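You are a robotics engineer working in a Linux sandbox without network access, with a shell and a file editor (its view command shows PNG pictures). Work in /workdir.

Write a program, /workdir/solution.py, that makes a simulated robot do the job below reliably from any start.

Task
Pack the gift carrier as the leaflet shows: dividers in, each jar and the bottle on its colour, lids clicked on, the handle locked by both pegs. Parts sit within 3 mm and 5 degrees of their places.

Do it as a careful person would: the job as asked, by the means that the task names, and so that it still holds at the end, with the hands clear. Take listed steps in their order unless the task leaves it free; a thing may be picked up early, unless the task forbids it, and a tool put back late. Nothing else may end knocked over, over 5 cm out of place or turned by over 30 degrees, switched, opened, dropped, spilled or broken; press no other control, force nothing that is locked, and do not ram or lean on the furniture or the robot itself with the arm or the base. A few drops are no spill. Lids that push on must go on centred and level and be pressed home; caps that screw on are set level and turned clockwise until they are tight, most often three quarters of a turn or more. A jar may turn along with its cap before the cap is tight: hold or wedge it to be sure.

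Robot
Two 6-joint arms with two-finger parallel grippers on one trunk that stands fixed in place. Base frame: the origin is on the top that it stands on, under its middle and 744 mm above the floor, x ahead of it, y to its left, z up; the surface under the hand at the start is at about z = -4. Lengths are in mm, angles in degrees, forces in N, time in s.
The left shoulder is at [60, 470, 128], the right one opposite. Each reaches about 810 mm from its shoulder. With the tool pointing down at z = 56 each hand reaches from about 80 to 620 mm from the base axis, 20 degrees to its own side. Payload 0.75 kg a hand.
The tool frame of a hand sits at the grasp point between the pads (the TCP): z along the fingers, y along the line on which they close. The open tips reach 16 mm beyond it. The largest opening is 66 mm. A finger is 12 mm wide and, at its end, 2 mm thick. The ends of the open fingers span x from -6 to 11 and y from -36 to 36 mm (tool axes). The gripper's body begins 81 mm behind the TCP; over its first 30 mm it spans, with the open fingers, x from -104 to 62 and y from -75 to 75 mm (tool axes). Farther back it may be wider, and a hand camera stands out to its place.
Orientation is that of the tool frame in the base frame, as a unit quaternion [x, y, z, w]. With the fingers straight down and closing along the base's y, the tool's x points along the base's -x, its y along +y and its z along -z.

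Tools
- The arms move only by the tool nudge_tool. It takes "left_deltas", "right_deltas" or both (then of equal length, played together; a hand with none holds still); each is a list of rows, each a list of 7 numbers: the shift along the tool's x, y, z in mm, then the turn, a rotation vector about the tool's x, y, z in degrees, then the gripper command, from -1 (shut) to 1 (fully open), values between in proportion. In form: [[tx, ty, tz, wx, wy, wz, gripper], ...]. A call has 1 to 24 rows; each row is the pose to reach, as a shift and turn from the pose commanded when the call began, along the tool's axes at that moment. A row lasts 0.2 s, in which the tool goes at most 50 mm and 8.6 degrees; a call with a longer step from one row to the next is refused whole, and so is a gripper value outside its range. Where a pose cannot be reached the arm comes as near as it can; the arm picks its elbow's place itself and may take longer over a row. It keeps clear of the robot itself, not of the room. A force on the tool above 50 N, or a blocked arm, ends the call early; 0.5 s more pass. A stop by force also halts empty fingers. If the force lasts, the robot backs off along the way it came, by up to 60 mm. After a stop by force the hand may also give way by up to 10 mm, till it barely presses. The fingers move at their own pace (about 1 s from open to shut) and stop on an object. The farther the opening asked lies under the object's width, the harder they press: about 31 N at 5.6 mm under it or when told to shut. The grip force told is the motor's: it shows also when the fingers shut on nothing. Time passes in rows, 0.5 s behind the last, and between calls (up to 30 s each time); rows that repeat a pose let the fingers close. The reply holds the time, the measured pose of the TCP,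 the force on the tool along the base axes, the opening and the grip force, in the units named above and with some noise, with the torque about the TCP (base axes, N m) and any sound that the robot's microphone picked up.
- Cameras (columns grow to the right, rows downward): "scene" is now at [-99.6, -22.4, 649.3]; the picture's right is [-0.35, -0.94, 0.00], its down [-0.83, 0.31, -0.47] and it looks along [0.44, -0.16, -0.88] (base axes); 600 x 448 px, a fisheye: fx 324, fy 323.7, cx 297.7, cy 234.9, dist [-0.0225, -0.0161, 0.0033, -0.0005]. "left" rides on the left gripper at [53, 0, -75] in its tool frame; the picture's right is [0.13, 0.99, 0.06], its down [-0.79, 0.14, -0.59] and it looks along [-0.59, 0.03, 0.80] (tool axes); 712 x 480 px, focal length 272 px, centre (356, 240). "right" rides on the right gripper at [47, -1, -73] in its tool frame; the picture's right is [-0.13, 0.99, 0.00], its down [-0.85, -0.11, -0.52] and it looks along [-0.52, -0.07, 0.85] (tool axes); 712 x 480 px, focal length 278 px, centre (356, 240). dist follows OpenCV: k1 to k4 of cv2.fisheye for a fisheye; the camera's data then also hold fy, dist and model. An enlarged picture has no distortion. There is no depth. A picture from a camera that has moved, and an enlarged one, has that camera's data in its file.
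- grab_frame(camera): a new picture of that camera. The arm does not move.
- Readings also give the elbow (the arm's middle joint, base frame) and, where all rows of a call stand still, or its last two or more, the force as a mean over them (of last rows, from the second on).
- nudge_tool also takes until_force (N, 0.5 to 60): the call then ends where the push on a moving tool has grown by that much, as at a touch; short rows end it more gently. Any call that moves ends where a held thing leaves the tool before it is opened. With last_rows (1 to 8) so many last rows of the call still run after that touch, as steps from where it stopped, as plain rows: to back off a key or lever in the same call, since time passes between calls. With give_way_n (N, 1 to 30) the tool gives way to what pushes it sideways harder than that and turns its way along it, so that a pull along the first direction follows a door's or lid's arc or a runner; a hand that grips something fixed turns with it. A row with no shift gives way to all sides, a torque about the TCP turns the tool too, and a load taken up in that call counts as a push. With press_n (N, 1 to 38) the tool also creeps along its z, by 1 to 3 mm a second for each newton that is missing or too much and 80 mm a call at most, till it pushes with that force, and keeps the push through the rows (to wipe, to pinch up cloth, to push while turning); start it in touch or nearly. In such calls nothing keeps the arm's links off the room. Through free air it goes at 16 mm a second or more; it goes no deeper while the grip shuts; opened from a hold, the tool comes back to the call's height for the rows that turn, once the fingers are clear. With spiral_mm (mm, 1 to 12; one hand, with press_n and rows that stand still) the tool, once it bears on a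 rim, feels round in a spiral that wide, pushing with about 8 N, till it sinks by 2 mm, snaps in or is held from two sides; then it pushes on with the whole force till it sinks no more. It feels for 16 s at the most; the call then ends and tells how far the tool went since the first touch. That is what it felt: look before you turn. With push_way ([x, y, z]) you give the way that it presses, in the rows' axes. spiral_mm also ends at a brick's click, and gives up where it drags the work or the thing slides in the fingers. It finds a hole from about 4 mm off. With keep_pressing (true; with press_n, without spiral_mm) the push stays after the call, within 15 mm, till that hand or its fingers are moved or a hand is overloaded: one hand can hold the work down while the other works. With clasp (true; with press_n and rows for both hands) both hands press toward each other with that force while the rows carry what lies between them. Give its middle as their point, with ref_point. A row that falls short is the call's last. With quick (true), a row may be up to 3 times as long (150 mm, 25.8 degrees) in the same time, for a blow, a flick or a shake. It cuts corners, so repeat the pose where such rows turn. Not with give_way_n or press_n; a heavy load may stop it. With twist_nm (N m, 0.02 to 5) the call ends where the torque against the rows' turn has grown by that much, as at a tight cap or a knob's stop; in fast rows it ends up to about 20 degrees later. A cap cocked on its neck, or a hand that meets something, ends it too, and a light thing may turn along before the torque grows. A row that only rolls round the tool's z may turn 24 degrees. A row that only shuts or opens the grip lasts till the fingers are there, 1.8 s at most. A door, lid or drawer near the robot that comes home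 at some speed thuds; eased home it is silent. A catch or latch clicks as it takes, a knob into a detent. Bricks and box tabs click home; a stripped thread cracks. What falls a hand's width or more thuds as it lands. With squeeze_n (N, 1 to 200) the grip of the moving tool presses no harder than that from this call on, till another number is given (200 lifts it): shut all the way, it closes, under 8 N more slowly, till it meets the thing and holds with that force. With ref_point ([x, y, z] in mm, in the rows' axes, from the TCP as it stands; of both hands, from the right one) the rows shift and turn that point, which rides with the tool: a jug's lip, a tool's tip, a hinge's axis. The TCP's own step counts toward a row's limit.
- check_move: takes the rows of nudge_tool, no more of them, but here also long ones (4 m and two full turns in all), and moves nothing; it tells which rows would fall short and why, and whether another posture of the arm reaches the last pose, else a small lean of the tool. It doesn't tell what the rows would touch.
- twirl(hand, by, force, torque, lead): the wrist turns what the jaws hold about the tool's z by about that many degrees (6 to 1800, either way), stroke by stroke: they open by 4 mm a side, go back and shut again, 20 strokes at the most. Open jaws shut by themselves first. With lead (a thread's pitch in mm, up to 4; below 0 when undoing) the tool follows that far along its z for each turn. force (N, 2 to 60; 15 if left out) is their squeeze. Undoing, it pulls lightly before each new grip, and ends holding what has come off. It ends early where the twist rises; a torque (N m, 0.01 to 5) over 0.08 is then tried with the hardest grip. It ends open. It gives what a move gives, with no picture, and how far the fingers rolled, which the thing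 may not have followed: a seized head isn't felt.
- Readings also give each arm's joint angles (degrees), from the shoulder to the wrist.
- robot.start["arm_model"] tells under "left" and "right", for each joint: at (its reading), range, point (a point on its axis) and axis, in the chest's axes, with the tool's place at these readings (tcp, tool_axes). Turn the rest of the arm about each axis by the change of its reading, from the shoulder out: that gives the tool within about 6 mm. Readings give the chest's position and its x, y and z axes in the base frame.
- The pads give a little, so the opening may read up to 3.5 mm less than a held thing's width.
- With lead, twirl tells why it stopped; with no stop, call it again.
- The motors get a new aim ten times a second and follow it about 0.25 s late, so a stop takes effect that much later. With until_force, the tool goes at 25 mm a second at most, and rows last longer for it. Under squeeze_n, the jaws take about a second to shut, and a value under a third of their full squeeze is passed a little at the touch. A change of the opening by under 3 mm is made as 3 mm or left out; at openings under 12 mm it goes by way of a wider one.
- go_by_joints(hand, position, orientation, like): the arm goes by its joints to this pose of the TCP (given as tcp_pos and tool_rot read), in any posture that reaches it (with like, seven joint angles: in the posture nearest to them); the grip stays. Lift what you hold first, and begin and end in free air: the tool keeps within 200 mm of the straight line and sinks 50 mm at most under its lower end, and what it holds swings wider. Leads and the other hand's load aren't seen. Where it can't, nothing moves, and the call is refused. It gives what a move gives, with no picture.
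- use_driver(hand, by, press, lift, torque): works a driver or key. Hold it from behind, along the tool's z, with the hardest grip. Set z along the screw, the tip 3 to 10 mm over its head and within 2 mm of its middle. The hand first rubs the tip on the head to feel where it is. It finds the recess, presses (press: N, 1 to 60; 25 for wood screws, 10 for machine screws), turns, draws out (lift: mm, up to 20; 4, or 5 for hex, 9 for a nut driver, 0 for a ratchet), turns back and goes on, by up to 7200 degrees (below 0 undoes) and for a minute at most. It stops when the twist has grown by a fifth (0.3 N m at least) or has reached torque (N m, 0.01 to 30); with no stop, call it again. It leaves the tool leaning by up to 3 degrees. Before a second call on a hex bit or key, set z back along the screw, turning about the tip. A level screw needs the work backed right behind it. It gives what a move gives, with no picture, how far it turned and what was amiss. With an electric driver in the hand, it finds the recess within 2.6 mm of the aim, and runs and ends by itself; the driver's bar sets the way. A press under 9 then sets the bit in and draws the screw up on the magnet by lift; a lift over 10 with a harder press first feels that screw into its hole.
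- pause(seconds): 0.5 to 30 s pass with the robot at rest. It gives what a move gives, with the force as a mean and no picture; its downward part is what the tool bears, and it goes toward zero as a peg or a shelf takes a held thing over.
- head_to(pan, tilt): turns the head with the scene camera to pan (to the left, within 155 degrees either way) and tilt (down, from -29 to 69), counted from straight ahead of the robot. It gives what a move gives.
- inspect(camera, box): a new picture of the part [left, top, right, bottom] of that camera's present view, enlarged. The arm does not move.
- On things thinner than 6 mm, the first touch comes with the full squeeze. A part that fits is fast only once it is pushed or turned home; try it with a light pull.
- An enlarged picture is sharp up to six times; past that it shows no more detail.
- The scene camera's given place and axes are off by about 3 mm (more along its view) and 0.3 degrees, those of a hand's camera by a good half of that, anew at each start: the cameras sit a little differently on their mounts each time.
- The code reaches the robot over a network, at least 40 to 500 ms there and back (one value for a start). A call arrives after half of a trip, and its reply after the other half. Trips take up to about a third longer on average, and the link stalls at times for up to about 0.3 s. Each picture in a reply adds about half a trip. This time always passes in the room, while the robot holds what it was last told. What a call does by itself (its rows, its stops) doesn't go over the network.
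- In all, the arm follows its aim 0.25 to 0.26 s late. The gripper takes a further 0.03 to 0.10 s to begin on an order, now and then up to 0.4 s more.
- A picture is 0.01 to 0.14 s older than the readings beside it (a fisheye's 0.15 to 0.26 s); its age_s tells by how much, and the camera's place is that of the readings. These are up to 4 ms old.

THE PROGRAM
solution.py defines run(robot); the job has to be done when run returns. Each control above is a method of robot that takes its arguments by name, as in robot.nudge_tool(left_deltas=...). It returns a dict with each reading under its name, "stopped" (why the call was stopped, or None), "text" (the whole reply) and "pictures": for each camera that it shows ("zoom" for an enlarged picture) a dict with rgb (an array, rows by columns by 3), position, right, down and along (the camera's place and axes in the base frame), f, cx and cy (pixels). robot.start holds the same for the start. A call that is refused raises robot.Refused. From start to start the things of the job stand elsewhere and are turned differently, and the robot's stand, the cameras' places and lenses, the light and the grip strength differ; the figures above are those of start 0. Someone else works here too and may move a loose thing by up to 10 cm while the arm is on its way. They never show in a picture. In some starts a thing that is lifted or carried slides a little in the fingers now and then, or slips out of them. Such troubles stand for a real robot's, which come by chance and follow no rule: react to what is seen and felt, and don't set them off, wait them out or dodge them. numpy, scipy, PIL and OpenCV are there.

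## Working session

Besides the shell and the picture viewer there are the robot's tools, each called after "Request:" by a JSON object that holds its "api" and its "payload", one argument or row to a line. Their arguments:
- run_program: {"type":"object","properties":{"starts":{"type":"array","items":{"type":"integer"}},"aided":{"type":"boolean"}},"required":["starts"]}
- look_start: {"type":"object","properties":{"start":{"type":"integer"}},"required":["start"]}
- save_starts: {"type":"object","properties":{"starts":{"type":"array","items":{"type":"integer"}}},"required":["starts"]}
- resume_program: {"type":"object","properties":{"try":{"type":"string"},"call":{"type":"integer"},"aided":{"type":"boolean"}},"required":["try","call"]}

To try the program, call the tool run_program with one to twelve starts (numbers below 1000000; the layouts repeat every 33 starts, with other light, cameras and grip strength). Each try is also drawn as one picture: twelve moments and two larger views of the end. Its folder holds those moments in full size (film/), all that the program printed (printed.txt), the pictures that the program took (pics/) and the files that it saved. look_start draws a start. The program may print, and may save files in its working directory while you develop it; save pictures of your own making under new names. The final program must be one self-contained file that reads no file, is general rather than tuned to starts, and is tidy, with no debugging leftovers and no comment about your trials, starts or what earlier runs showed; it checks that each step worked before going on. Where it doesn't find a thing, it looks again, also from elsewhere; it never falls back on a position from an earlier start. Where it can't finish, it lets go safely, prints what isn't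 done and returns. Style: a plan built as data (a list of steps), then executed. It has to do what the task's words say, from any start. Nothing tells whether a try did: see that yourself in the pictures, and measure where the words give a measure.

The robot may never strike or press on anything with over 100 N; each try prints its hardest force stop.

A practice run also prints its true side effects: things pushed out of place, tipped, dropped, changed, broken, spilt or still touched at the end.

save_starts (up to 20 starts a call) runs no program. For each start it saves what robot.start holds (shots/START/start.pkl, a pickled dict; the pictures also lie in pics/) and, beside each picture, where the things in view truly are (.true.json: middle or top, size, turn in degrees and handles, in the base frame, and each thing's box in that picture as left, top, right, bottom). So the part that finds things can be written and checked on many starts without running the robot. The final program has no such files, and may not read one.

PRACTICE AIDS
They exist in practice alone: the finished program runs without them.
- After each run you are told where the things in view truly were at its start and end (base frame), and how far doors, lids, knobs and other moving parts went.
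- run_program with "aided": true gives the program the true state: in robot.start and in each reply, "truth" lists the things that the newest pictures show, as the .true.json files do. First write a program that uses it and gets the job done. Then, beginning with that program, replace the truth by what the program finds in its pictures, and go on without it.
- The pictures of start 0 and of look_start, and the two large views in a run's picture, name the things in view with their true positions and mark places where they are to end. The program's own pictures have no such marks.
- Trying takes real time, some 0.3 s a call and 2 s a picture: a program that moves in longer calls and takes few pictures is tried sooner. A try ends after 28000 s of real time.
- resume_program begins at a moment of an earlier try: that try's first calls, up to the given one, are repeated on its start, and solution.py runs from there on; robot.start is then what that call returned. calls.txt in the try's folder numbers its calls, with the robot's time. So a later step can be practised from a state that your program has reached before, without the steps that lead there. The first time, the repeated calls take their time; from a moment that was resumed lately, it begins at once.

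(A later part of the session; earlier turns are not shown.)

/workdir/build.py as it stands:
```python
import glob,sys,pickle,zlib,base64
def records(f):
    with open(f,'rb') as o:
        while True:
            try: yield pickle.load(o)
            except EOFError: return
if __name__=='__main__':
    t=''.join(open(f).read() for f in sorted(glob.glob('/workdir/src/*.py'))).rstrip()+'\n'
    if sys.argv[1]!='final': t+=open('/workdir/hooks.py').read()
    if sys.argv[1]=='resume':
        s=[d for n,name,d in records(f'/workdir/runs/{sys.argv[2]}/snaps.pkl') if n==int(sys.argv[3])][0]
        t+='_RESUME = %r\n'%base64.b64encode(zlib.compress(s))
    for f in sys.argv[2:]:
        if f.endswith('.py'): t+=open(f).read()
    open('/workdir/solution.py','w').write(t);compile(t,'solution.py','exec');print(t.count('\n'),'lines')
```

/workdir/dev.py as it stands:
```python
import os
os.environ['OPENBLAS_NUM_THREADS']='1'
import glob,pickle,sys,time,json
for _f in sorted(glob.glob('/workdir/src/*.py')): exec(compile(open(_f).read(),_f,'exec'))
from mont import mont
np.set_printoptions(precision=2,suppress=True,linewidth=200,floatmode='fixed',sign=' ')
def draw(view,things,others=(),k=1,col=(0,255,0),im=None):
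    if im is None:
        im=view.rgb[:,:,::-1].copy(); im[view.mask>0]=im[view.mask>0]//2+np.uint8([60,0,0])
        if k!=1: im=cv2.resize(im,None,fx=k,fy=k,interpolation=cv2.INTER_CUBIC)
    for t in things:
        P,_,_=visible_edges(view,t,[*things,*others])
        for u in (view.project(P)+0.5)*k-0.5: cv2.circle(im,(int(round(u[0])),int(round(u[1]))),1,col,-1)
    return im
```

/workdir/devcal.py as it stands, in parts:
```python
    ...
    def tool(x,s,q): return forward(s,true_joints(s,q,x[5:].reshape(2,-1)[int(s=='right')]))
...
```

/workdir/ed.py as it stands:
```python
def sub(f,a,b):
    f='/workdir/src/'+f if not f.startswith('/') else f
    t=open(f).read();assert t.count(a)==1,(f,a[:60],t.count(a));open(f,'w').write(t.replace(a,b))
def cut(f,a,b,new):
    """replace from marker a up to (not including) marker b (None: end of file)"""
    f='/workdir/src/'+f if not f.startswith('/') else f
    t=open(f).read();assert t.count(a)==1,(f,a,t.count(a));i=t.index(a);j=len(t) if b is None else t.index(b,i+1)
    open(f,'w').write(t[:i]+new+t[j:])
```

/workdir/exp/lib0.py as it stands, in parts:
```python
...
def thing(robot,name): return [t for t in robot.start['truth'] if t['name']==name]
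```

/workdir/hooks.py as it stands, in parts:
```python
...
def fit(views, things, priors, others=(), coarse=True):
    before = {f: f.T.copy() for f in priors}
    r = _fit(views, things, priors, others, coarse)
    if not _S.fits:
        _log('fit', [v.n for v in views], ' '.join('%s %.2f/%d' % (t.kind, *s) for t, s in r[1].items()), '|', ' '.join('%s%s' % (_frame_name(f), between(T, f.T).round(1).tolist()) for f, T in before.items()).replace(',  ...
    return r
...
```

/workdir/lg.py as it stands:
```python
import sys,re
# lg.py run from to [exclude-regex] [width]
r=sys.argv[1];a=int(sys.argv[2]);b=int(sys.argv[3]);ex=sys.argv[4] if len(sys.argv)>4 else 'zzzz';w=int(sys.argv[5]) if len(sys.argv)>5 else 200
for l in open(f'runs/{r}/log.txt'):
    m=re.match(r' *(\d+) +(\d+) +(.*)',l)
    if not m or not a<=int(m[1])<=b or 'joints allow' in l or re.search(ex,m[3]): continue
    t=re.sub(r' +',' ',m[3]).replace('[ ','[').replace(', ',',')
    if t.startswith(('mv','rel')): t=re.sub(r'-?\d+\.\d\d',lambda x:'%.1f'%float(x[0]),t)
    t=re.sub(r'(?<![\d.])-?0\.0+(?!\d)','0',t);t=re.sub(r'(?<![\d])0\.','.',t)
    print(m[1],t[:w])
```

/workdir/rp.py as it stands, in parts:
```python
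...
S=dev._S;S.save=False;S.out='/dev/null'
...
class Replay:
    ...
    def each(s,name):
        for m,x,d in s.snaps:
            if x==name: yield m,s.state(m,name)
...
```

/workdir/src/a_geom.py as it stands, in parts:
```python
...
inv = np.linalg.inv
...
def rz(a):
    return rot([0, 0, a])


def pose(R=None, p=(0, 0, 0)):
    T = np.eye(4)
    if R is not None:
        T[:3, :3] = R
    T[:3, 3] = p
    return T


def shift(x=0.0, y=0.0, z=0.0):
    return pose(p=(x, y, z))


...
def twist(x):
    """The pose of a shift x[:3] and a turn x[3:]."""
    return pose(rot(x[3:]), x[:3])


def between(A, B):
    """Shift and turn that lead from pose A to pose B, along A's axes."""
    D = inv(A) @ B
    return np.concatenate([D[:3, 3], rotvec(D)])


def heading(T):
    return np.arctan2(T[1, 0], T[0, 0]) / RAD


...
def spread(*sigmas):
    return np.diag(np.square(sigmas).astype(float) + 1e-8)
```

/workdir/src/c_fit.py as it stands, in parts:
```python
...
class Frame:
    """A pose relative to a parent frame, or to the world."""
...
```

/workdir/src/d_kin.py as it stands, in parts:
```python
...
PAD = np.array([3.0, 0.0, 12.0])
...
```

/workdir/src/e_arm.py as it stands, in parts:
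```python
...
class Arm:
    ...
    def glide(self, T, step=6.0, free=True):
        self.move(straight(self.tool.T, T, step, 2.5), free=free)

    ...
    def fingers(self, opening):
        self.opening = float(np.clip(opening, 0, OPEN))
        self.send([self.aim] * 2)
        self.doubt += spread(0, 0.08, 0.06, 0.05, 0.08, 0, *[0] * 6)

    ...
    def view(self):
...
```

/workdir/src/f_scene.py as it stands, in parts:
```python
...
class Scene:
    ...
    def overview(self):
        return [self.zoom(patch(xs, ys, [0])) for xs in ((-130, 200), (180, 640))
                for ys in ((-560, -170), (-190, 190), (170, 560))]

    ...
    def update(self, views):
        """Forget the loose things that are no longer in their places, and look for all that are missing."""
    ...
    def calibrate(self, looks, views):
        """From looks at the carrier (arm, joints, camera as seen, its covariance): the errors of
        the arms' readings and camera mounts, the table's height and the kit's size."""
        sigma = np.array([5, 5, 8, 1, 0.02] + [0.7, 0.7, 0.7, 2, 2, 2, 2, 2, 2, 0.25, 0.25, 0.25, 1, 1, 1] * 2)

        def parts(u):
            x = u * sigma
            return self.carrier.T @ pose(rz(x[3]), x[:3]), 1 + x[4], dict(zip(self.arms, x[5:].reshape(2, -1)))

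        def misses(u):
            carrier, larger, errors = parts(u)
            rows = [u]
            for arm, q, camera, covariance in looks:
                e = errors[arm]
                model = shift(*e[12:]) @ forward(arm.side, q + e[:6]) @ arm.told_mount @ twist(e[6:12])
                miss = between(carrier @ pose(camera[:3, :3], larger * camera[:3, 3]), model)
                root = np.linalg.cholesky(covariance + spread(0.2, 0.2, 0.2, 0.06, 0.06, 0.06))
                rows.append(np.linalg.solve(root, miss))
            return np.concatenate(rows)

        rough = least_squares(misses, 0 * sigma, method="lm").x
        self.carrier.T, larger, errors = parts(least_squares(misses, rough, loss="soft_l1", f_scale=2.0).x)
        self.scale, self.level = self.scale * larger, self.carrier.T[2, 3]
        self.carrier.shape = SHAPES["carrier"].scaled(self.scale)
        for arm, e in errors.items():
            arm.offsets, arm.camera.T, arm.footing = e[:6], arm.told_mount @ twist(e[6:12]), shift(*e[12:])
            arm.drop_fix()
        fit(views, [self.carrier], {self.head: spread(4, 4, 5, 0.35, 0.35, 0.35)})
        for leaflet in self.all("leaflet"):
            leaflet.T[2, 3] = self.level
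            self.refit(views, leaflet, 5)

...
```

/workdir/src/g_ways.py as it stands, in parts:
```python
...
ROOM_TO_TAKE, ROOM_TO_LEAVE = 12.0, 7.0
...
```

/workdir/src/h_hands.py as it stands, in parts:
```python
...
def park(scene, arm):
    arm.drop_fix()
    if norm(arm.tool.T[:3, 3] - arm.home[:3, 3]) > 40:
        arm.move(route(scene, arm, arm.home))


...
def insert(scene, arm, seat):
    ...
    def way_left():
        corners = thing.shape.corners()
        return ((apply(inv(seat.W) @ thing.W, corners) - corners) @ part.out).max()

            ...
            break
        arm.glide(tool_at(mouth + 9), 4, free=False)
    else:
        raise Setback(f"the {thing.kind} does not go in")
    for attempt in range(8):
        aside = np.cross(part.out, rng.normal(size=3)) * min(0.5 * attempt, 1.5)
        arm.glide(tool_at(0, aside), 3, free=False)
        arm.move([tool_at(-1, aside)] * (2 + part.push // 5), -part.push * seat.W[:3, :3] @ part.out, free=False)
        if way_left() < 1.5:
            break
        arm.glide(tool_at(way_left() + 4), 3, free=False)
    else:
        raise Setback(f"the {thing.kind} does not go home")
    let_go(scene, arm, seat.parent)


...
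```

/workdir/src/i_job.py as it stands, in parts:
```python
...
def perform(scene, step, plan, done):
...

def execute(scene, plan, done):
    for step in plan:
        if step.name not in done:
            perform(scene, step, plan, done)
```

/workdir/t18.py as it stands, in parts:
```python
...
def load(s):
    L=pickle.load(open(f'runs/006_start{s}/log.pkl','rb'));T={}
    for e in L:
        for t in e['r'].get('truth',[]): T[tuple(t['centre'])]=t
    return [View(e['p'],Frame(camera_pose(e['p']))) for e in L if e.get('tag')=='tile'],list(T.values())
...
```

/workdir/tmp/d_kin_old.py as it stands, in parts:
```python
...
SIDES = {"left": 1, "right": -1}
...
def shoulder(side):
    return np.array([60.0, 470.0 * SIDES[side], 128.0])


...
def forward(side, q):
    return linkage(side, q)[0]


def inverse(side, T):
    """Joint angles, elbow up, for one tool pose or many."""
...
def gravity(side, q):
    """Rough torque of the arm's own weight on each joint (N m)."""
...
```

View /workdir/tmp/m.png

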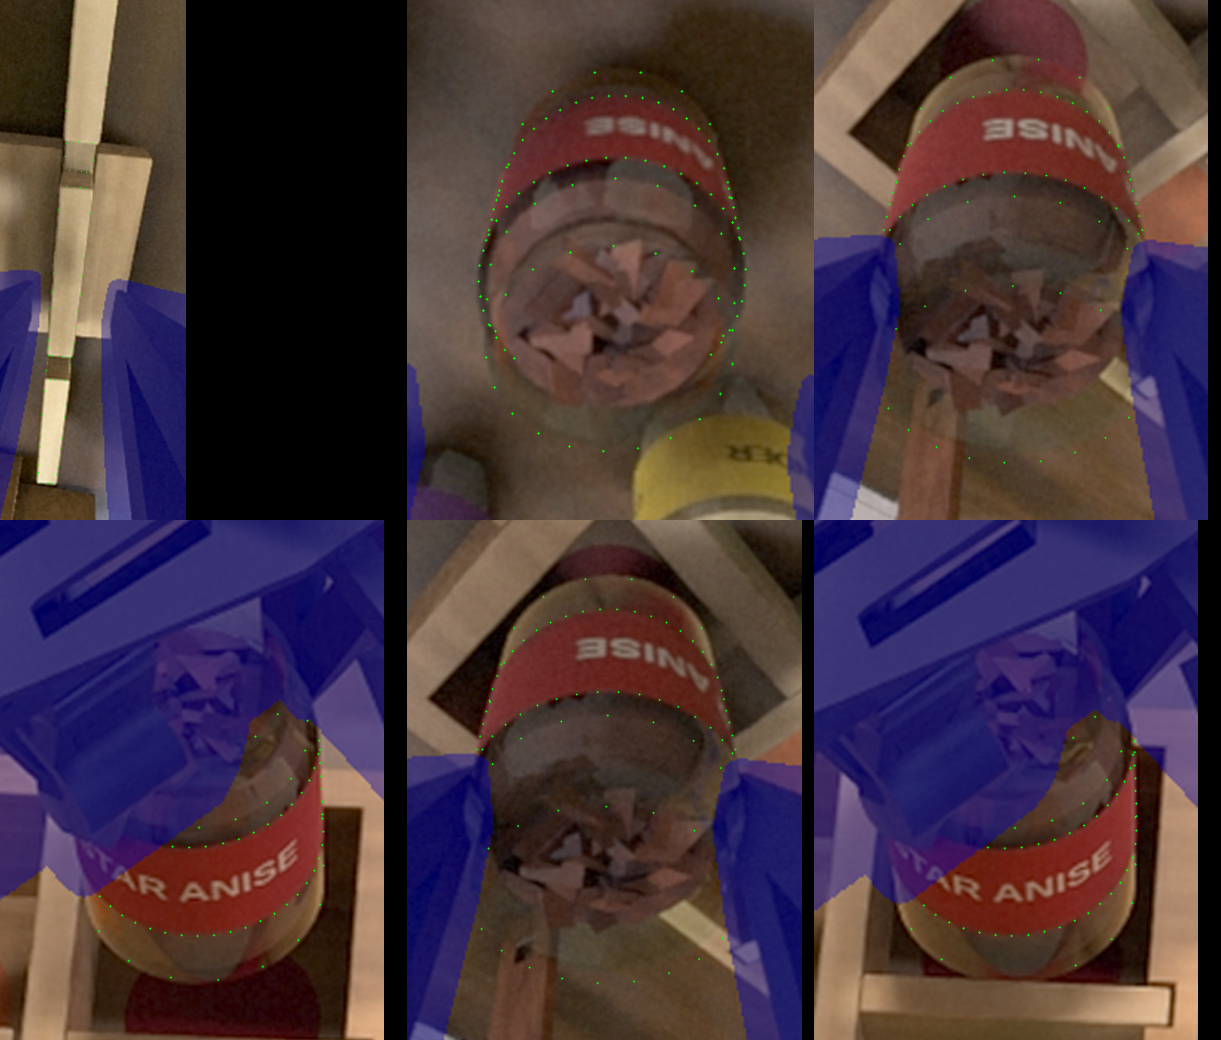

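```bash
cd /workdir && grep -A8 "def true_joints" tmp/d_kin_old.py; cat > t25.py <<'E'
from rp import *
def looks_of(run):
    f=f'tmp/looks_{run}.pkl'
    if os.path.exists(f): return pickle.load(open(f,'rb'))
    R=Replay(run);n0,a=next(R.each('perform'));sc=a[0];car=sc.carrier;L=[];last={}
    tr=[t for n in R.R for t in R.R[n][2].get('truth',[]) if t['name']=='gift carrier'][0]
    for n in range(1,n0):
        name,k,r=R.R[n]
        for arm in sc.arms:
            if name=='grab_frame' and k['camera']==arm.side:
                S.n=n-1;arm.gap=66;v=arm.view();v.frame=c=Frame(arm.camera.W);cov,sh=fit([v],[car],{c:spread(3,3,3,1,1,1)},sc.things)
                kk=R.R[n-1][1][arm.side+'_deltas'];E=forward(arm.side,arm.q)
                prev=E@inv(twist(np.array(kk[-1][:6])))@(twist(np.array(kk[-3][:6])) if len(kk)>2 else np.eye(4))
                if sh[car][0]>.6: L.append((arm.side,arm.q,np.sign(arm.q-inverse(arm.side,prev)),inv(car.W)@c.W,cov[c]))
    o=(L,{a.side:a.told_mount for a in sc.arms},pose(rz(heading(car.T)),[*tr['centre'][:2],(tr['centre'][2]-22*sc.scale+tr['foot_top_z'][0]+tr['foot_top_z'][1]-44*sc.scale)/3]))
    pickle.dump(o,open(f,'wb'));return o
def solve(D,off=[.7,.7,.7,2,2,2],sag=[0]*6,gain=[0]*6,back=[0]*6,gb=[0]*6,foot=[1,1,1,0,0,0],car=[5,5,8],verbose=False,fixed=lambda s,q,w:0):
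    L,M,C=D;pri=np.array(car+[1,.02]+2*(off+sag+gain+back+gb+[2,2,3,.2,.2,.2]+foot),float);on=pri>0
    Wt=[inv(np.linalg.cholesky(l[4]+spread(.15,.15,.15,.04,.04,.04))) for l in L];G=[gravity(l[0],l[1]) for l in L]
    def res(u,raw=False):
        x=np.zeros(len(pri));x[on]=u*pri[on];o=[]
        for (s,q,w,rel,_),W,g in zip(L,Wt,G):
            e=x[5:].reshape(2,-1,6)[int(s=='right')];q0=np.array([-60*SIDES[s],20,80,0,80,0])
            B=shift(*shoulder(s));T=B@twist(e[6])@inv(B)@forward(s,q+fixed(s,q,w)+e[0]+e[1]*g+e[2]*(q-q0)/57+e[3]*w+e[4]*np.tanh(g/.1))@M[s]@twist(e[5])
            r=between(shift(*x[:3])@C@pose(rz(x[3]))@pose(rel[:3,:3],rel[:3,3]*(1+x[4])),T);o.append(r if raw else W@r)
        return (np.array(o),x) if raw else np.concatenate(o+[u])
    s=least_squares(res,np.zeros(on.sum()),method='lm');r,x=res(s.x,True)
    ev=s.cost+.5*np.linalg.slogdet(s.jac.T@s.jac)[1]
    if verbose: print(x[5:].reshape(2,-1,6)[:,pri[5:47].reshape(-1,6).any(1)].transpose(1,0,2).reshape(-1,12))
    return 'ev %.0f'%ev,np.sqrt((r**2).mean(0)),x[:3]
if __name__=='__main__':
  for run in sys.argv[1:]:
    D=looks_of(run);print(run,len(D[0]),np.sqrt(np.diag(np.mean([l[4] for l in D[0]],0))))
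    for name,k in dict(base={},sag=dict(sag=[0,.15,.2,1,1,0]),gain=dict(gain=[.5]*6),back=dict(back=[.2]*6),gb=dict(gb=[0,0,0,.4,.4,0]),foot=dict(foot=[2,2,2,.3,.3,0])).items(): print(name,*solve(D,**k))
    print('all',*solve(D,sag=[0,.15,.2,1,1,0],gain=[.5]*6,back=[.2]*6,gb=[0,0,0,.4,.4,0],verbose=True))
E
python3 t25.py 011_start1 > tmp/o1.txt 2>&1 & python3 t25.py 011_start4 > tmp/o2.txt 2>&1; wait; cat tmp/o1.txt tmp/o2.txt
```

```text
def true_joints(side, q, errors):
    """Where the joints are when they read q: errors holds offsets, give under load and gains."""
    return q + errors[:6] + errors[6:12] * gravity(side, q) + errors[12:18] * (q - [0, 15, 85, 0, 80, 0]) / 90


011_start1 14 [ 0.86  0.88  0.54  0.16  0.15  0.11]
base ev 133 [ 0.71  0.76  0.45  0.20  0.12  0.13] [ 3.18  3.50 -1.56]
sag ev 143 [ 0.66  0.78  0.44  0.20  0.11  0.12] [ 3.35  3.29 -1.85]
gain ev 148 [ 0.63  0.78  0.43  0.19  0.11  0.11] [ 3.80  3.18 -2.68]
back ev 143 [ 0.58  0.78  0.33  0.17  0.11  0.08] [ 4.18  3.58 -2.70]
gb ev 140 [ 0.71  0.81  0.45  0.20  0.12  0.12] [ 3.33  3.69 -2.52]
foot ev 116 [ 0.51  0.52  0.36  0.08  0.08  0.08] [ 2.71  3.16 -1.00]
[[ 0.21  0.28  0.09  1.87 -0.45  1.17  0.28 -0.40 -0.11  0.28 -2.73  1.87]
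 [ 0.00  0.01  0.00  0.43 -0.98  0.00  0.00  0.05  0.07 -0.26  0.08  0.00]
 [-0.14 -0.30 -0.14 -0.12  0.12 -0.03  0.15  0.11  0.23  0.19  0.25  0.01]
 [-0.01  0.07  0.11  0.08  0.05 -0.05 -0.00 -0.01  0.00 -0.14  0.06  0.02]
 [ 0.00  0.00  0.00 -0.07  0.30  0.00  0.00  0.00  0.00  0.09  0.03  0.00]
 [ 1.95 -1.70  0.05 -0.04  0.16  0.11 -1.18 -0.89 -2.24  0.05 -0.12 -0.04]
 [-0.03  0.03  0.16  0.00  0.00  0.00 -0.17 -0.15 -0.12  0.00  0.00  0.00]]
all ev 163 [ 0.44  0.64  0.32  0.14  0.08  0.06] [ 4.89  3.11 -2.55]
011_start4 14 [ 1.01  0.99  0.59  0.18  0.18  0.13]
base ev 116 [ 0.82  1.00  0.52  0.18  0.17  0.12] [ 3.61  1.57 -0.93]
sag ev 127 [ 0.83  0.98  0.51  0.18  0.17  0.13] [ 3.61  1.52 -0.53]
gain ev 136 [ 0.76  0.97  0.41  0.17  0.15  0.13] [ 3.63  0.88 -0.60]
back ev 139 [ 0.74  0.95  0.47  0.17  0.15  0.11] [ 3.23  1.31 -0.79]
gb ev 121 [ 0.80  0.98  0.39  0.17  0.16  0.12] [ 3.48  1.52 -0.96]
foot ev 107 [ 0.75  0.60  0.44  0.08  0.14  0.08] [ 3.21  1.19 -0.98]
[[ 0.57  0.04 -0.02 -0.28  0.03  0.71  0.29 -0.31  0.15  0.57 -2.15  2.02]
 [ 0.00  0.04  0.00  0.01 -0.16  0.00  0.00 -0.02 -0.03 -0.36 -0.73  0.00]
 [-0.06 -0.26  0.01 -0.00  0.07 -0.00  0.15  0.09  0.04  0.23  0.02  0.03]
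 [ 0.01 -0.03  0.00  0.00 -0.05 -0.04 -0.07  0.03  0.03  0.01 -0.00 -0.02]
 [ 0.00  0.00  0.00 -0.10 -0.10  0.00  0.00  0.00  0.00  0.31  0.16  0.00]
 [ 0.33 -1.13  0.15  0.09  0.01  0.02 -1.57  0.80  3.15  0.16 -0.15 -0.05]
 [ 0.05  0.19  0.17  0.00  0.00  0.00 -0.17 -0.22 -0.16  0.00  0.00  0.00]]
all ev 159 [ 0.62  0.90  0.22  0.15  0.12  0.09] [ 3.11  0.78 -0.53]
```

```bash
cd /workdir && python3 - <<'E'
from t25 import *
for run in ('011_start1','011_start4'):
    D=looks_of(run)
    print(*solve(D,foot=[3,3,3,.3,.3,0],verbose=True))
    print(*solve(D,foot=[3,3,3,.3,.3,0],car=[.3,.3,.3],verbose=True))
    R=Replay(run);print(R.R[11][2]['chest axes'],R.R[11][2]['chest position'])
E
```

```text
[[-0.05  0.15  0.36  1.72 -0.38  0.88  0.41 -0.06  0.12  0.30 -2.79  2.05]
 [ 1.50 -1.91  1.40  0.02  0.05  0.03 -0.82 -0.69 -1.69 -0.05 -0.11 -0.03]
 [ 0.07 -0.60  0.27  0.19 -0.30  0.00 -0.98 -0.40 -0.14 -0.13 -0.10  0.00]]
ev 117 [ 0.51  0.53  0.36  0.08  0.08  0.08] [ 2.52  2.79 -0.96]
[[-0.13  0.14  0.36  1.72 -0.38  0.87  0.36 -0.08  0.13  0.30 -2.78  2.06]
 [ 1.48 -1.92  1.42  0.02  0.05  0.03 -0.80 -0.64 -1.74 -0.05 -0.11 -0.03]
 [-1.88 -3.01  1.18  0.18 -0.31  0.00 -3.94 -2.82  0.66 -0.13 -0.10  0.00]]
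ev 116 [ 0.52  0.53  0.36  0.08  0.08  0.08] [ 0.06  0.06 -0.02]
[[1.0, 0.0, 0.0], [0.0, 1.0, 0.0], [0.0, 0.0, 1.0]] [-0.1, -0.1, 127.9]
[[ 0.57  0.27  0.23 -0.34 -0.09  0.65  0.18 -0.32 -0.13  0.49 -2.17  1.92]
 [ 0.28 -1.95  1.83  0.08 -0.02 -0.01 -2.08  0.52  3.45  0.08 -0.15 -0.05]
 [ 0.34 -0.28  0.22 -0.01 -0.29  0.00 -1.41 -0.04 -0.09 -0.04  0.30  0.00]]
ev 108 [ 0.75  0.60  0.45  0.08  0.14  0.08] [ 2.96  0.91 -0.94]
[[ 0.53  0.27  0.23 -0.34 -0.09  0.63  0.18 -0.33 -0.14  0.49 -2.16  1.93]
 [ 0.25 -1.95  1.83  0.08 -0.02 -0.01 -2.07  0.53  3.43  0.08 -0.15 -0.05]
 [-2.26 -1.06  1.10 -0.02 -0.30  0.00 -4.35 -0.87  0.75 -0.05  0.30  0.00]]
ev 106 [ 0.75  0.59  0.44  0.08  0.14  0.08] [ 0.07  0.02 -0.02]
[[1.0, 0.0, 0.0], [0.0, 1.0, 0.0], [0.0, 0.0, 1.0]] [-0.0, -0.1, 127.8]
```

```bash
cd /workdir && python3 - <<'E'
from ed import *
cut('f_scene.py','        sigma = np.array([5, 5, 8, 1, 0.02]','        def misses(u):','''        sigma = np.array([5, 5, 8, 1, 0.02] + 2 * [0.7, 0.7, 0.7, 2, 2, 2] + 2 * [2, 2, 2.5, 0.2, 0.2, 0.2]
                         + 2 * [1.5, 1.5, 1.5, 0.25, 0.25, 0.01])

        def parts(u):
            x, errors = u * sigma, {}
            for arm, offsets, mount, foot in zip(self.arms, *x[5:].reshape(3, 2, 6)):
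                base = shift(*shoulder(arm.side))
                errors[arm] = offsets, arm.told_mount @ twist(mount), base @ twist(foot) @ inv(base)
            return self.carrier.T @ pose(rz(x[3]), x[:3]), 1 + x[4], errors

''')
sub('f_scene.py','''                e = errors[arm]
                model = shift(*e[12:]) @ forward(arm.side, q + e[:6]) @ arm.told_mount @ twist(e[6:12])
''','''                offsets, mount, footing = errors[arm]
                model = footing @ forward(arm.side, q + offsets) @ mount
''')
sub('f_scene.py','''        for arm, e in errors.items():
            arm.offsets, arm.camera.T, arm.footing = e[:6], arm.told_mount @ twist(e[6:12]), shift(*e[12:])
''','''        for arm in self.arms:
            arm.offsets, arm.camera.T, arm.footing = errors[arm]
''')
sub('h_hands.py','if way_left() < 1.5:','if way_left() < 2 + 1.5 * part.play or thing.kind == "lid":')
cut('i_job.py','def execute(',None,'''def recover(scene):
    for arm in scene.arms:
        if arm.held and arm.gap < 3:
            scene.things.remove(arm.held)
            arm.held, arm.pads.T = None, shift(*PAD)
        if arm.held:
            raise ValueError("holding")
        if arm.opening == 0:
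            arm.fingers(arm.gap + ROOM_TO_LEAVE)
        if arm.tool.T[2, 3] < 150:
            arm.glide(shift(z=40) @ arm.tool.T, free=False)
        park(scene, arm)
    scene.update(scene.overview())


def execute(scene, plan, done):
    for step in plan:
        for _ in range(3):
            if step.name not in done:
                try:
                    perform(scene, step, plan, done)
                except Setback as setback:
                    print(f"{step.name}: {setback}")
                    recover(scene)
''')
E
python3 build.py dev
```

```text
1702 lines
```

Request:
{"api": "run_program", "payload": {
  "starts": [4,1,3,9],
  "aided": true
}}

```text
start 4: the program ran to its end; ended at 826 s after 476 calls; force stops 0; side effects: the hand isn't clear of gift box; picture: runs/012_start4/film.png
truly, at the start (base frame, mm): gift carrier middle [291.0, 27.0, 18.0], turned -92.0 degrees; long divider middle [236.0, 257.0, 17.0], turned 108.0 degrees; short divider middle [198.0, 245.0, 17.0], turned 108.0 degrees; short divider middle [160.0, 232.0, 17.0], turned 108.0 degrees; star anise jar middle [387.0, -262.0, 27.0], turned 162.0 degrees; cinnamon jar middle [363.0, -155.0, 27.0], turned -86.0 degrees; clove jar middle [444.0, -361.0, 27.0], turned -59.0 degrees; cardamom jar middle [449.0, -186.0, 27.0], turned 42.0 degrees; coriander jar middle [271.0, -283.0, 27.0], turned -94.0 degrees; fish sauce bottle middle [212.0, -359.0, 43.0], turned -12.0 degrees; carrying handle middle [396.0, 200.0, 59.0], turned -83.0 degrees; locking peg middle [443.0, -76.0, 4.0], turned 61.0 degrees; locking peg middle [192.0, -188.0, 4.0], turned 102.0 degrees; jar lid middle [112.0, -66.0, 3.0], turned -55.0 degrees; jar lid middle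 [472.0, 386.0, 3.0], turned -91.0 degrees; jar lid middle [83.0, -296.0, 3.0], turned 173.0 degrees
truly, at the end (base frame, mm): gift carrier middle [288.0, 26.0, 18.0], turned -92.0 degrees; long divider middle [288.0, 25.0, 23.0], turned 88.0 degrees; short divider middle [287.0, -4.0, 23.0], turned -2.0 degrees; short divider middle [290.0, 55.0, 23.0], turned 178.0 degrees; star anise jar middle [262.0, 82.0, 37.0], turned -154.0 degrees; cinnamon jar middle [259.0, 27.0, 37.0], turned -57.0 degrees; clove jar middle [257.0, -33.0, 37.0], turned -30.0 degrees; cardamom jar middle [320.0, 84.0, 37.0], turned 42.0 degrees; coriander jar middle [319.0, -39.0, 37.0], turned -89.0 degrees; fish sauce bottle middle [317.0, 26.0, 53.0], turned -88.0 degrees; carrying handle middle [288.0, 26.0, 67.0], turned -92.0 degrees; locking peg middle [292.0, 145.0, 23.0], turned 87.0 degrees; locking peg middle [285.0, -93.0, 23.0], turned -91.0 degrees; jar lid middle [257.0, -33.0, 65.0], turned -71.0 degrees; jar lid middle [259.0, 27.0, 65.0], turned -122.0 degrees; jar lid middle [319.0, -39.0, 65.0], turned 79.0 degrees
calls 476 cpu 56

start 1: the program ran to its end; ended at 908 s after 455 calls; force stops 0; side effects: the hand isn't clear of gift peg; picture: runs/012_start1/film.png
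truly, at the start (base frame, mm): gift carrier middle [297.0, 101.0, 15.0], turned 87.0 degrees; long divider middle [331.0, 333.0, 14.0], turned 92.0 degrees; short divider middle [292.0, 331.0, 14.0], turned 92.0 degrees; short divider middle [253.0, 329.0, 14.0], turned 92.0 degrees; star anise jar middle [342.0, -157.0, 23.0], turned -91.0 degrees; cinnamon jar middle [397.0, -216.0, 23.0], turned -173.0 degrees; clove jar middle [444.0, -125.0, 23.0], turned -151.0 degrees; cardamom jar middle [429.0, -322.0, 23.0], turned 113.0 degrees; coriander jar middle [370.0, -88.0, 23.0], turned -95.0 degrees; fish sauce bottle middle [321.0, -273.0, 39.0], turned 168.0 degrees; carrying handle middle [444.0, 208.0, 55.0], turned -100.0 degrees; locking peg middle [150.0, 329.0, 1.0], turned 84.0 degrees; locking peg middle [96.0, -224.0, 1.0], turned 13.0 degrees; jar lid middle [180.0, 55.0, 1.0], turned 55.0 degrees; jar lid middle [127.0, -90.0, 1.0], turned -5.0 degrees; jar lid middle [397.0, 421.0, 1.0], turned -98.0 degrees
truly, at the end (base frame, mm): gift carrier middle [294.0, 97.0, 15.0], turned 87.0 degrees; long divider middle [293.0, 97.0, 20.0], turned 87.0 degrees; short divider middle [292.0, 67.0, 20.0], turned 177.0 degrees; short divider middle [296.0, 126.0, 20.0], turned 177.0 degrees; star anise jar middle [320.0, 40.0, 33.0], turned -93.0 degrees; cinnamon jar middle [319.0, 99.0, 33.0], turned -100.0 degrees; clove jar middle [324.0, 158.0, 33.0], turned -139.0 degrees; cardamom jar middle [262.0, 40.0, 33.0], turned 142.0 degrees; coriander jar middle [269.0, 158.0, 33.0], turned -81.0 degrees; fish sauce bottle middle [265.0, 99.0, 49.0], turned -164.0 degrees; carrying handle middle [294.0, 97.0, 63.0], turned -93.0 degrees; locking peg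 middle [301.0, 213.0, 20.0], turned 86.0 degrees; locking peg middle [288.0, -19.0, 20.0], turned -92.0 degrees; jar lid middle [262.0, 40.0, 61.0], turned 23.0 degrees; jar lid middle [319.0, 99.0, 61.0], turned 39.0 degrees; jar lid middle [320.0, 40.0, 61.0], turned -142.0 degrees
calls 455 cpu 56

start 3: the program ran to its end; ended at 773 s after 458 calls; force stops 0; side effects: the hand isn't clear of gift handle; picture: runs/012_start3/film.png
truly, at the start (base frame, mm): gift carrier middle [219.0, 52.0, 18.0], turned -99.0 degrees; long divider middle [219.0, 261.0, 17.0], turned 71.0 degrees; short divider middle [184.0, 273.0, 17.0], turned 71.0 degrees; short divider middle [149.0, 285.0, 17.0], turned 71.0 degrees; star anise jar middle [232.0, -289.0, 26.0], turned 19.0 degrees; cinnamon jar middle [413.0, -235.0, 26.0], turned -88.0 degrees; cardamom jar middle [404.0, -305.0, 26.0], turned -67.0 degrees; clove jar middle [270.0, -183.0, 26.0], turned -109.0 degrees; coriander jar middle [358.0, -133.0, 26.0], turned 169.0 degrees; fish sauce bottle middle [365.0, -395.0, 41.0], turned 129.0 degrees; carrying handle middle [406.0, 67.0, 56.0], turned -103.0 degrees; locking peg middle [96.0, -189.0, 5.0], turned -65.0 degrees; jar lid middle [173.0, -135.0, 5.0], turned 90.0 degrees; jar lid middle [315.0, 293.0, 5.0], turned -123.0 degrees; jar lid middle [64.0, -233.0, 5.0], turned 69.0 degrees; jar lid middle [391.0, -76.0, 5.0], turned 69.0 degrees
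truly, at the end (base frame, mm): gift carrier middle [218.0, 48.0, 18.0], turned -98.0 degrees; long divider middle [218.0, 48.0, 22.0], turned 82.0 degrees; short divider middle [214.0, 21.0, 22.0], turned -8.0 degrees; short divider middle [222.0, 75.0, 22.0], turned -8.0 degrees; star anise jar middle [196.0, 107.0, 35.0], turned -20.0 degrees; cinnamon jar middle [191.0, 52.0, 35.0], turned 8.0 degrees; cardamom jar middle [184.0, -3.0, 35.0], turned -89.0 degrees; clove jar middle [251.0, 96.0, 35.0], turned -100.0 degrees; coriander jar middle [234.0, -10.0, 35.0], turned 146.0 degrees; fish sauce bottle middle [244.0, 45.0, 50.0], turned -134.0 degrees; carrying handle middle [217.0, 49.0, 63.0], turned -97.0 degrees; locking peg middle [204.0, -61.0, 23.0], turned -98.0 degrees; locking peg middle [232.0, 157.0, 23.0], turned 81.0 degrees; jar lid middle [196.0, 107.0, 61.0], turned 98.0 degrees; jar lid middle [191.0, 52.0, 61.0], turned -146.0 degrees; jar lid middle [251.0, 96.0, 61.0], turned -103.0 degrees
calls 458 cpu 63

start 9: the program ran to its end; ended at 694 s after 482 calls; force stops 0; side effects: the hand isn't clear of gift box; picture: runs/012_start9/film.png
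truly, at the start (base frame, mm): gift carrier middle [273.0, 31.0, 16.0], turned -85.0 degrees; long divider middle [339.0, 266.0, 15.0], turned 79.0 degrees; short divider middle [300.0, 274.0, 15.0], turned 79.0 degrees; short divider middle [261.0, 281.0, 15.0], turned 79.0 degrees; star anise jar middle [448.0, -347.0, 25.0], turned -86.0 degrees; cinnamon jar middle [175.0, -246.0, 25.0], turned 16.0 degrees; clove jar middle [295.0, -179.0, 25.0], turned 9.0 degrees; cardamom jar middle [312.0, -297.0, 25.0], turned -93.0 degrees; coriander jar middle [426.0, -223.0, 25.0], turned -153.0 degrees; fish sauce bottle middle [353.0, -251.0, 41.0], turned 22.0 degrees; carrying handle middle [424.0, 153.0, 57.0], turned -100.0 degrees; locking peg middle [195.0, 415.0, 2.0], turned 21.0 degrees; locking peg middle [240.0, -195.0, 2.0], turned 17.0 degrees; jar lid middle [142.0, -165.0, 1.0], turned 58.0 degrees; jar lid middle [502.0, 304.0, 1.0], turned -93.0 degrees; jar lid middle [172.0, -345.0, 1.0], turned -69.0 degrees
truly, at the end (base frame, mm): gift carrier middle [270.0, 30.0, 16.0], turned -85.0 degrees; long divider middle [270.0, 30.0, 21.0], turned 95.0 degrees; short divider middle [273.0, 0.0, 21.0], turned -175.0 degrees; short divider middle [268.0, 59.0, 21.0], turned -175.0 degrees; star anise jar middle [232.0, 82.0, 35.0], turned -73.0 degrees; cinnamon jar middle [243.0, 24.0, 35.0], turned -99.0 degrees; clove jar middle [242.0, -33.0, 35.0], turned 49.0 degrees; cardamom jar middle [296.0, 88.0, 35.0], turned -53.0 degrees; coriander jar middle [303.0, -32.0, 35.0], turned 108.0 degrees; fish sauce bottle middle [299.0, 31.0, 51.0], turned 26.0 degrees; carrying handle middle [270.0, 30.0, 65.0], turned -85.0 degrees; locking peg middle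 [261.0, 148.0, 21.0], turned 95.0 degrees; locking peg middle [280.0, -88.0, 21.0], turned -85.0 degrees; jar lid middle [303.0, -32.0, 63.0], turned 49.0 degrees; jar lid middle [243.0, 24.0, 63.0], turned -134.0 degrees; jar lid middle [296.0, 88.0, 63.0], turned 141.0 degrees
lid 5: the lid is not where it was seen
calls 482 cpu 53
```

```bash
cd /workdir; python3 lg.py 012_start4 44 500 '^mv|^fit|^>[lwmit]|fingers|^rel|^scene|^calib|^>perf' 120; grep -n "perform lid [45]" runs/012_start4/log.txt
```

```text
46 hues [-88,39,5,55,126]
77 MEASURED long divider [.80 -.27 -.02 -.94 -.22 -.05]
100 MEASURED short divider [-1.27 .10 1.52 .35 -.45 -.09]
124 MEASURED short divider [-1.24 -.39 -.08 -.18 .35 -.08]
149 MEASURED jar [2.16 -.98 3.24 -.29 .13 0]
172 MEASURED jar [.40 -.51 2.61 -.21 .11 0]
194 MEASURED jar [-1.57 .37 1.75 .41 .08 0]
215 MEASURED jar [.15 -.63 2.35 -.03 .16 0]
238 MEASURED jar [-.56 -.23 1.67 .08 -.13 0]
261 MEASURED bottle [2.05 -2.75 -.88 -2.00 -.27 0]
281 TEXT heard: snap
286 MEASURED lid [-.92 .45 -.14 .59 .23 0]
307 TEXT heard: snap
312 MEASURED lid [-.34 0 .75 .97 .14 0]
328 TEXT heard: snap
333 MEASURED lid [-3.47 -2.60 1.31 -.08 .55 0]
352 TEXT heard: snap
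357 MEASURED lid [-4.65 -3.26 -1.35 -4.43 2.41 .09]
377 TEXT heard: snap
382 MEASURED lid [-.18 .07 1.34 .64 .18 0]
408 MEASURED handle [.06 3.17 -2.76 2.53 .27 -.38]
432 MEASURED peg [3.96 .72 -.36 -.39 .18 -.66]
438 >set_down right
476 MEASURED peg [5.37 -1.25 1.44 .08 -4.04 .47]
511: 333   571  >perform lid 4
548: 357   613  >perform lid 5
```

View /workdir/runs/012_start4/film.png

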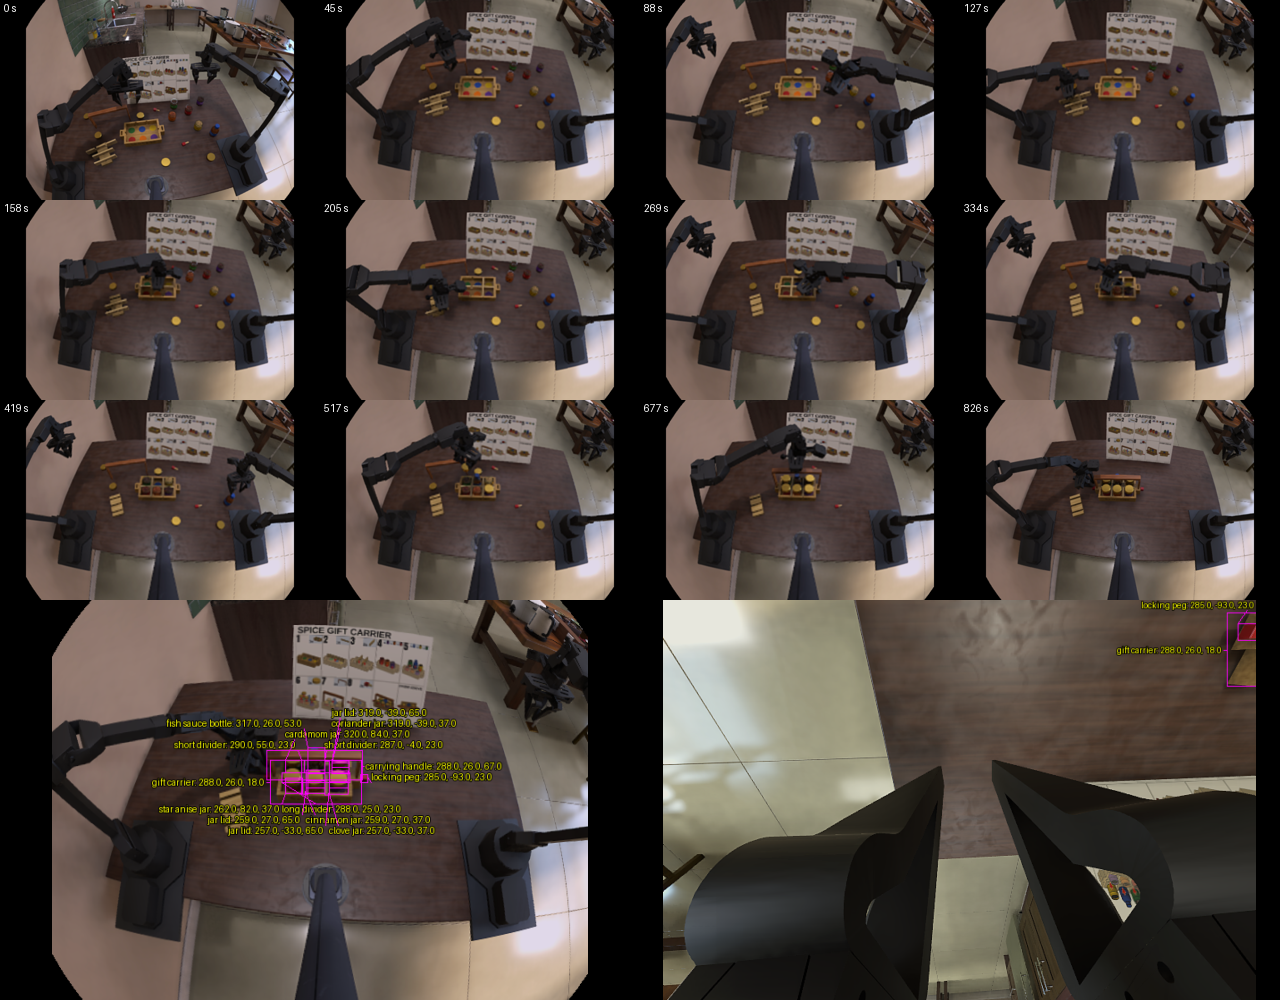

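```bash
cd /workdir && python3 lg.py 012_start4 343 357 '^>[lwmi]|fit \[\d+\] carrier' 150;echo; python3 lg.py 012_start4 398 432 '^>[lwmi]|fit \[\d+\] carrier' 150
```

```text
343 mv 23 [329.9 -35.3 98.5] miss [1.8 .3 .9] [.3 0 .1] gap 43.3
345 fit [344,345] lid .78/113 | pads[0 .1 1.1 .5 .8 .1]
345 fit [344,345] lid .78/113 jar .76/74 carrier .87/422 | pads[0 .1 0 .2 -.1 0] carrier[0 0 0 0 0 0] tool[-.5 0 .3 -.1 0 0] jar[0 -.2 0 0 0 0]
345 rel [1.0 -1.3 22.1 .8 -.1 .1] pads [.1 .1 1.0 .7 .6 .1] fix [-.5 0 .3 -.1 0 0]
346 mv 3 [329.9 -36.1 92.6] miss [-.9 .6 .9] [.1 .5 -.2] gap 43.3
347 mv 1 [329.9 -36.1 92.6] miss [-.3 .2 .3] [0 .2 .1] gap 43.3
348 mv 5 [329.9 -36.1 83.6] miss [-.4 -1.2 -1.3] [0 -.1 -.2] gap 43.3
350 fit [349,350] lid .78/114 | pads[.1 .2 .1 .1 .3 0]
350 fit [349,350] lid .80/115 jar .76/55 carrier .86/398 | pads[-.1 -.2 -.1 -.1 .1 0] carrier[0 0 0 0 0 0] tool[.1 .5 .2 .1 0 0] jar[0 .2 0 0 0 0]
350 rel [-.5 .4 5.8 .2 -.2 -.2] pads [.1 .1 1.1 .6 1.0 .1] fix [-.4 .5 .5 0 0 0]
351 mv 2 [330.0 -35.9 76.6] miss [-1.2 .1 1.6] [-.2 0 .1] gap 43.3
352 TEXT heard: snap
352 mv 9 [330.0 -35.9 75.6] miss [2.9 -3.6 -3.1] [-5.2 -9.9 5.5] gap 42.9 push [.1 -.1 -36.0]
353 mv 2 [333.0 -39.5 72.5] miss [.1 .1 -.4] [-.1 -.2 -.1] gap 42.6
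354 fingers 52.0 51.7
355 mv 6 [333.5 -38.9 103.3] miss [1.0 .4 -.3] [-.1 -.2 .1] gap 51.7
357 fit [356,357] lid .74/165 carrier .86/453 | lid[1.2 2.0 4.8 5.6 -3.1 .1] carrier[0 -.1 0 0 0 0] tool[-.3 .4 -.5 .1 0 0]
357 MEASURED lid [-4.65 -3.26 -1.35 -4.43 2.41 .09]
357 >perform lid 5
357 >take left lid@[422,29,-5] cost 7.3 tilt 0 seat q[-51,53,45,0,82,-6]

398 mv 1 [294.7 26.7 170.9] miss [-.1 .4 .4] [.1 0 0] gap 23.2
399 mv 5 [294.7 26.6 161.9] miss [.2 -.2 -1.3] [-.1 0 .1] gap 23.2
401 fit [400,401] handle .72/228 | pads[0 0 .1 .3 0 0]
401 fit [400,401] handle .73/228 carrier .84/343 | pads[-.2 0 .1 0 0 0] carrier[0 0 0 0 0 0] tool[.1 .3 .3 .2 .1 0]
401 rel [-.5 .7 27.9 .7 .2 0] pads [.2 .2 .8 -.2 -.6 -.2] fix [.2 1.3 .6 .3 .1 -.1]
402 mv 10 [294.6 26.7 132.1] miss [.7 .1 .7] [-.1 .2 .2] gap 23.2
403 mv 2 [294.6 26.7 131.1] miss [.7 .1 -.7] [0 .2 0] gap 23.2 push [0 0 -4.0]
404 mv 2 [295.4 26.8 130.4] miss [-.2 .3 .3] [.1 .2 0] gap 23.2
405 fingers 31.0 31.2
406 mv 5 [295.2 26.5 159.1] miss [.8 .1 -1.1] [.1 .1 0] gap 31.2
408 fit [407,408] handle .75/205 carrier .84/323 | handle[-.5 2.7 -1.4 2.1 .3 -.4] carrier[0 0 0 0 0 0] tool[0 .8 -.1 .3 .1 -.1]
408 MEASURED handle [.06 3.17 -2.76 2.53 .27 -.38]
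408 >perform peg 1
408 >take right peg@[197,-187,-5] cost 10.4 tilt 24 seat q[73,21,109,-13,74,154]
409 mv 24 [330.0 440.0 280.0] miss [1.6 .4 -2.0] [-.2 .5 .1] gap 31.2
411 mv 26 [194.4 -174.6 42.3] miss [.1 -1.9 -.7] [0 -.1 .1] gap 27.7
412 fit [412] peg .82/78 | peg[.6 -.1 .4 0 0 -.5] tool[0 0 .3 -.1 0 0]
412 fit [412] peg .82/78 | peg[0 .1 0 0 0 0] tool[0 0 0 -.1 0 0]
413 mv 2 [194.6 -175.2 32.7] miss [-.5 -1.1 -1.3] [-.1 -.1 .3] gap 27.7
414 mv 3 [194.6 -175.2 16.2] miss [.5 .8 1.2] [0 0 .1] gap 27.7
415 mv 1 [194.6 -175.2 16.2] miss [.3 .4 .9] [0 -.1 -.1] gap 27.7
416 fingers 0 14.8
417 mv 6 [195.0 -174.8 46.4] miss [0 1.3 .1] [.1 -.1 .1] gap 14.8
419 mv 32 [291.0 -132.7 36.5] miss [-.1 1.5 .8] [.1 0 -.1] gap 14.8
421 fit [420,421] peg .78/91 | pads[-.6 -.1 .9 .2 -2.1 0]
421 fit [420,421] peg .80/93 carrier .84/266 | pads[-.1 .1 .3 -.1 .1 0] carrier[0 0 0 0 0 0] tool[.2 -.5 .1 0 0 0]
421 rel [-28.8 -.2 .1 0 -2.2 -.2] pads [-.7 .1 1.2 .2 -2.0 .1] fix [.2 -.5 .1 0 0 0]
422 mv 2 [291.3 -126.3 37.4] miss [.4 .3 -.1] [0 .1 0] gap 14.8
423 mv 5 [291.5 -117.3 37.4] miss [-.3 -.2 0] [.1 .1 0] gap 14.8
425 fit [424,425] peg .81/65 | pads[0 .1 -.1 -.1 -.8 -.1]
425 fit [424,425] peg .80/66 carrier .84/258 | pads[0 0 -.2 0 -.9 0] carrier[0 0 0 0 0 0] tool[.2 .3 .1 0 0 0]
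425 rel [-15.8 .6 .4 .2 -1.8 .1] pads [-.7 .1 .9 .1 -3.7 0] fix [.5 -.2 .2 0 0 0]
426 mv 6 [291.8 -101.5 37.1] miss [.1 -3.7 .4] [-.5 0 -.1] gap 14.8
427 mv 2 [291.8 -100.5 37.1] miss [-3.1 3.1 .8] [.9 .7 -.5] gap 14.8 push [.1 4.0 0]
428 mv 2 [288.8 -97.4 38.0] miss [-.1 0 -.2] [-.1 -.2 .1] gap 14.8
429 fingers 23.0 22.8
430 mv 5 [288.3 -98.0 63.9] miss [.3 -.9 -.8] [-.2 -.2 .2] gap 22.8
432 fit [431,432] peg .83/60 carrier .39/281 | peg[-.3 -2.7 -1.2 -.9 .9 -.3] carrier[-.8 1.0 0 0 0 -.9] tool[-.7 .7 .3 -.1 -.1 0]
432 MEASURED peg [3.96 .72 -.36 -.39 .18 -.66]
432 >perform peg 2
432 >take right peg@[447,-73,-5] cost 17.5 tilt 12 [150.0,-90.0] q[45,42,69,3,61,-21]
```

```bash
cd /workdir && cat > tr.py <<'E'
# truth of packed parts in the carrier frame (scale-normalised), aided runs
from rp import *
def truths(R):
    T={}
    for n in sorted(R.R):
        tr=R.R[n][2].get('truth')
        if tr and (R.R[n][2]['pictures']): yield n,tr
def relto(c,t,k):
    p=rz(-c['yaw'])@(np.array(t['centre'])-c['centre']);p[2]+=22*k;return p
if __name__=='__main__':
  for run in sys.argv[1:]:
    R=Replay(run);last=None;print(run);fin={}
    for n,tr in truths(R):
        c=[t for t in tr if t['name']=='gift carrier']
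        if not c: continue
        c=c[0];k=c['size'][0]/238;now=(*c['centre'][:2],c['yaw'])
        if now!=last: print(n,[int(x) for x in now],end='; ');last=now
        for t in tr:
            p=relto(c,t,k)
            if abs(p[0])<140 and abs(p[1])<60: fin[t['name'][:9],round(p[0]/30/k),round(p[1]/30/k)]=(p/k).round(1).tolist(),t['tilt'],(np.array(t['size'])/k).round(1).tolist()
    print()
    for a,b in sorted(fin.items()):
        if a[0][:4] in('lock','carr','jar '): print('  ',a[0],*b)
E
python3 tr.py 012_start4 012_start1 012_start3 012_start9
```

```text
012_start4
0 [291, 27, -92]; 61 [291, 26, -92]; 99 [291, 27, -92]; 431 [290, 32, -93]; 475 [288, 26, -92]; 
   carrying  [0.0, 0.0, 71.0] 0 [224.0, 24.0, 126.0]
   jar lid [0.0, -29.0, 69.0] 0 [45.0, 45.0, 15.0]
   jar lid [60.0, -28.9, 69.0] 0 [45.0, 45.0, 15.0]
   jar lid [63.9, 33.2, 69.0] 0 [45.0, 45.0, 15.0]
   locking p [-119.1, -0.2, 27.0] 4 [38.0, 16.0, 16.0]
   locking p [119.0, 1.2, 27.0] 4 [38.0, 16.0, 16.0]
012_start1
0 [297, 101, 87]; 112 [298, 100, 87]; 366 [297, 100, 87]; 414 [296, 104, 86]; 454 [294, 97, 87]; 
   carrying  [0.0, 0.0, 71.0] 0 [223.7, 23.5, 125.6]
   jar lid [-56.8, -29.6, 69.0] 0 [44.9, 44.9, 15.3]
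   jar lid [-59.9, 29.6, 69.0] 0 [44.9, 44.9, 15.3]
   jar lid [3.4, -25.4, 69.0] 0 [44.9, 44.9, 15.3]
   locking p [-118.6, -0.1, 27.1] 4 [38.8, 16.3, 16.3]
   locking p [118.7, -0.9, 27.1] 4 [38.8, 16.3, 16.3]
012_start3
0 [219, 52, -99]; 430 [220, 54, -98]; 457 [218, 48, -98]; 
   carrying  [-0.9, -1.2, 70.7] 0 [223.9, 23.8, 126.6]
   jar lid [-59.9, -32.5, 68.5] 0 [45.4, 45.4, 15.1]
   jar lid [-56.4, 28.1, 68.5] 0 [45.4, 45.4, 15.1]
   jar lid [-0.2, -29.5, 68.5] 0 [45.4, 45.4, 15.1]
   jar lid [60.3, 27.1, 68.5] 0 [45.4, 45.4, 15.1]
   locking p [-147.8, 2.2, 28.5] 0 [38.9, 16.2, 16.2]
   locking p [-118.9, -1.4, 27.4] 4 [38.9, 16.2, 16.2]
   locking p [118.9, 1.4, 27.4] 4 [38.9, 16.2, 16.2]
   locking p [149.0, -0.5, 28.5] 0 [38.9, 16.2, 16.2]
012_start9
0 [273, 31, -85]; 346 [273, 30, -85]; 454 [271, 33, -86]; 481 [270, 30, -85]; 
   carrying  [0.0, 0.0, 71.0] 0 [224.0, 24.0, 126.0]
   jar lid [-55.5, 31.0, 69.0] 0 [45.0, 45.0, 15.0]
   jar lid [3.6, -27.4, 69.0] 0 [45.0, 45.0, 15.0]
   jar lid [64.6, 27.5, 69.0] 0 [45.0, 45.0, 15.0]
   locking p [-118.3, 1.3, 27.0] 4 [38.0, 16.0, 16.0]
   locking p [118.4, -0.3, 27.0] 4 [38.0, 16.0, 16.0]
   locking p [135.5, 0.2, 26.0] 2 [38.0, 16.0, 16.0]
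```

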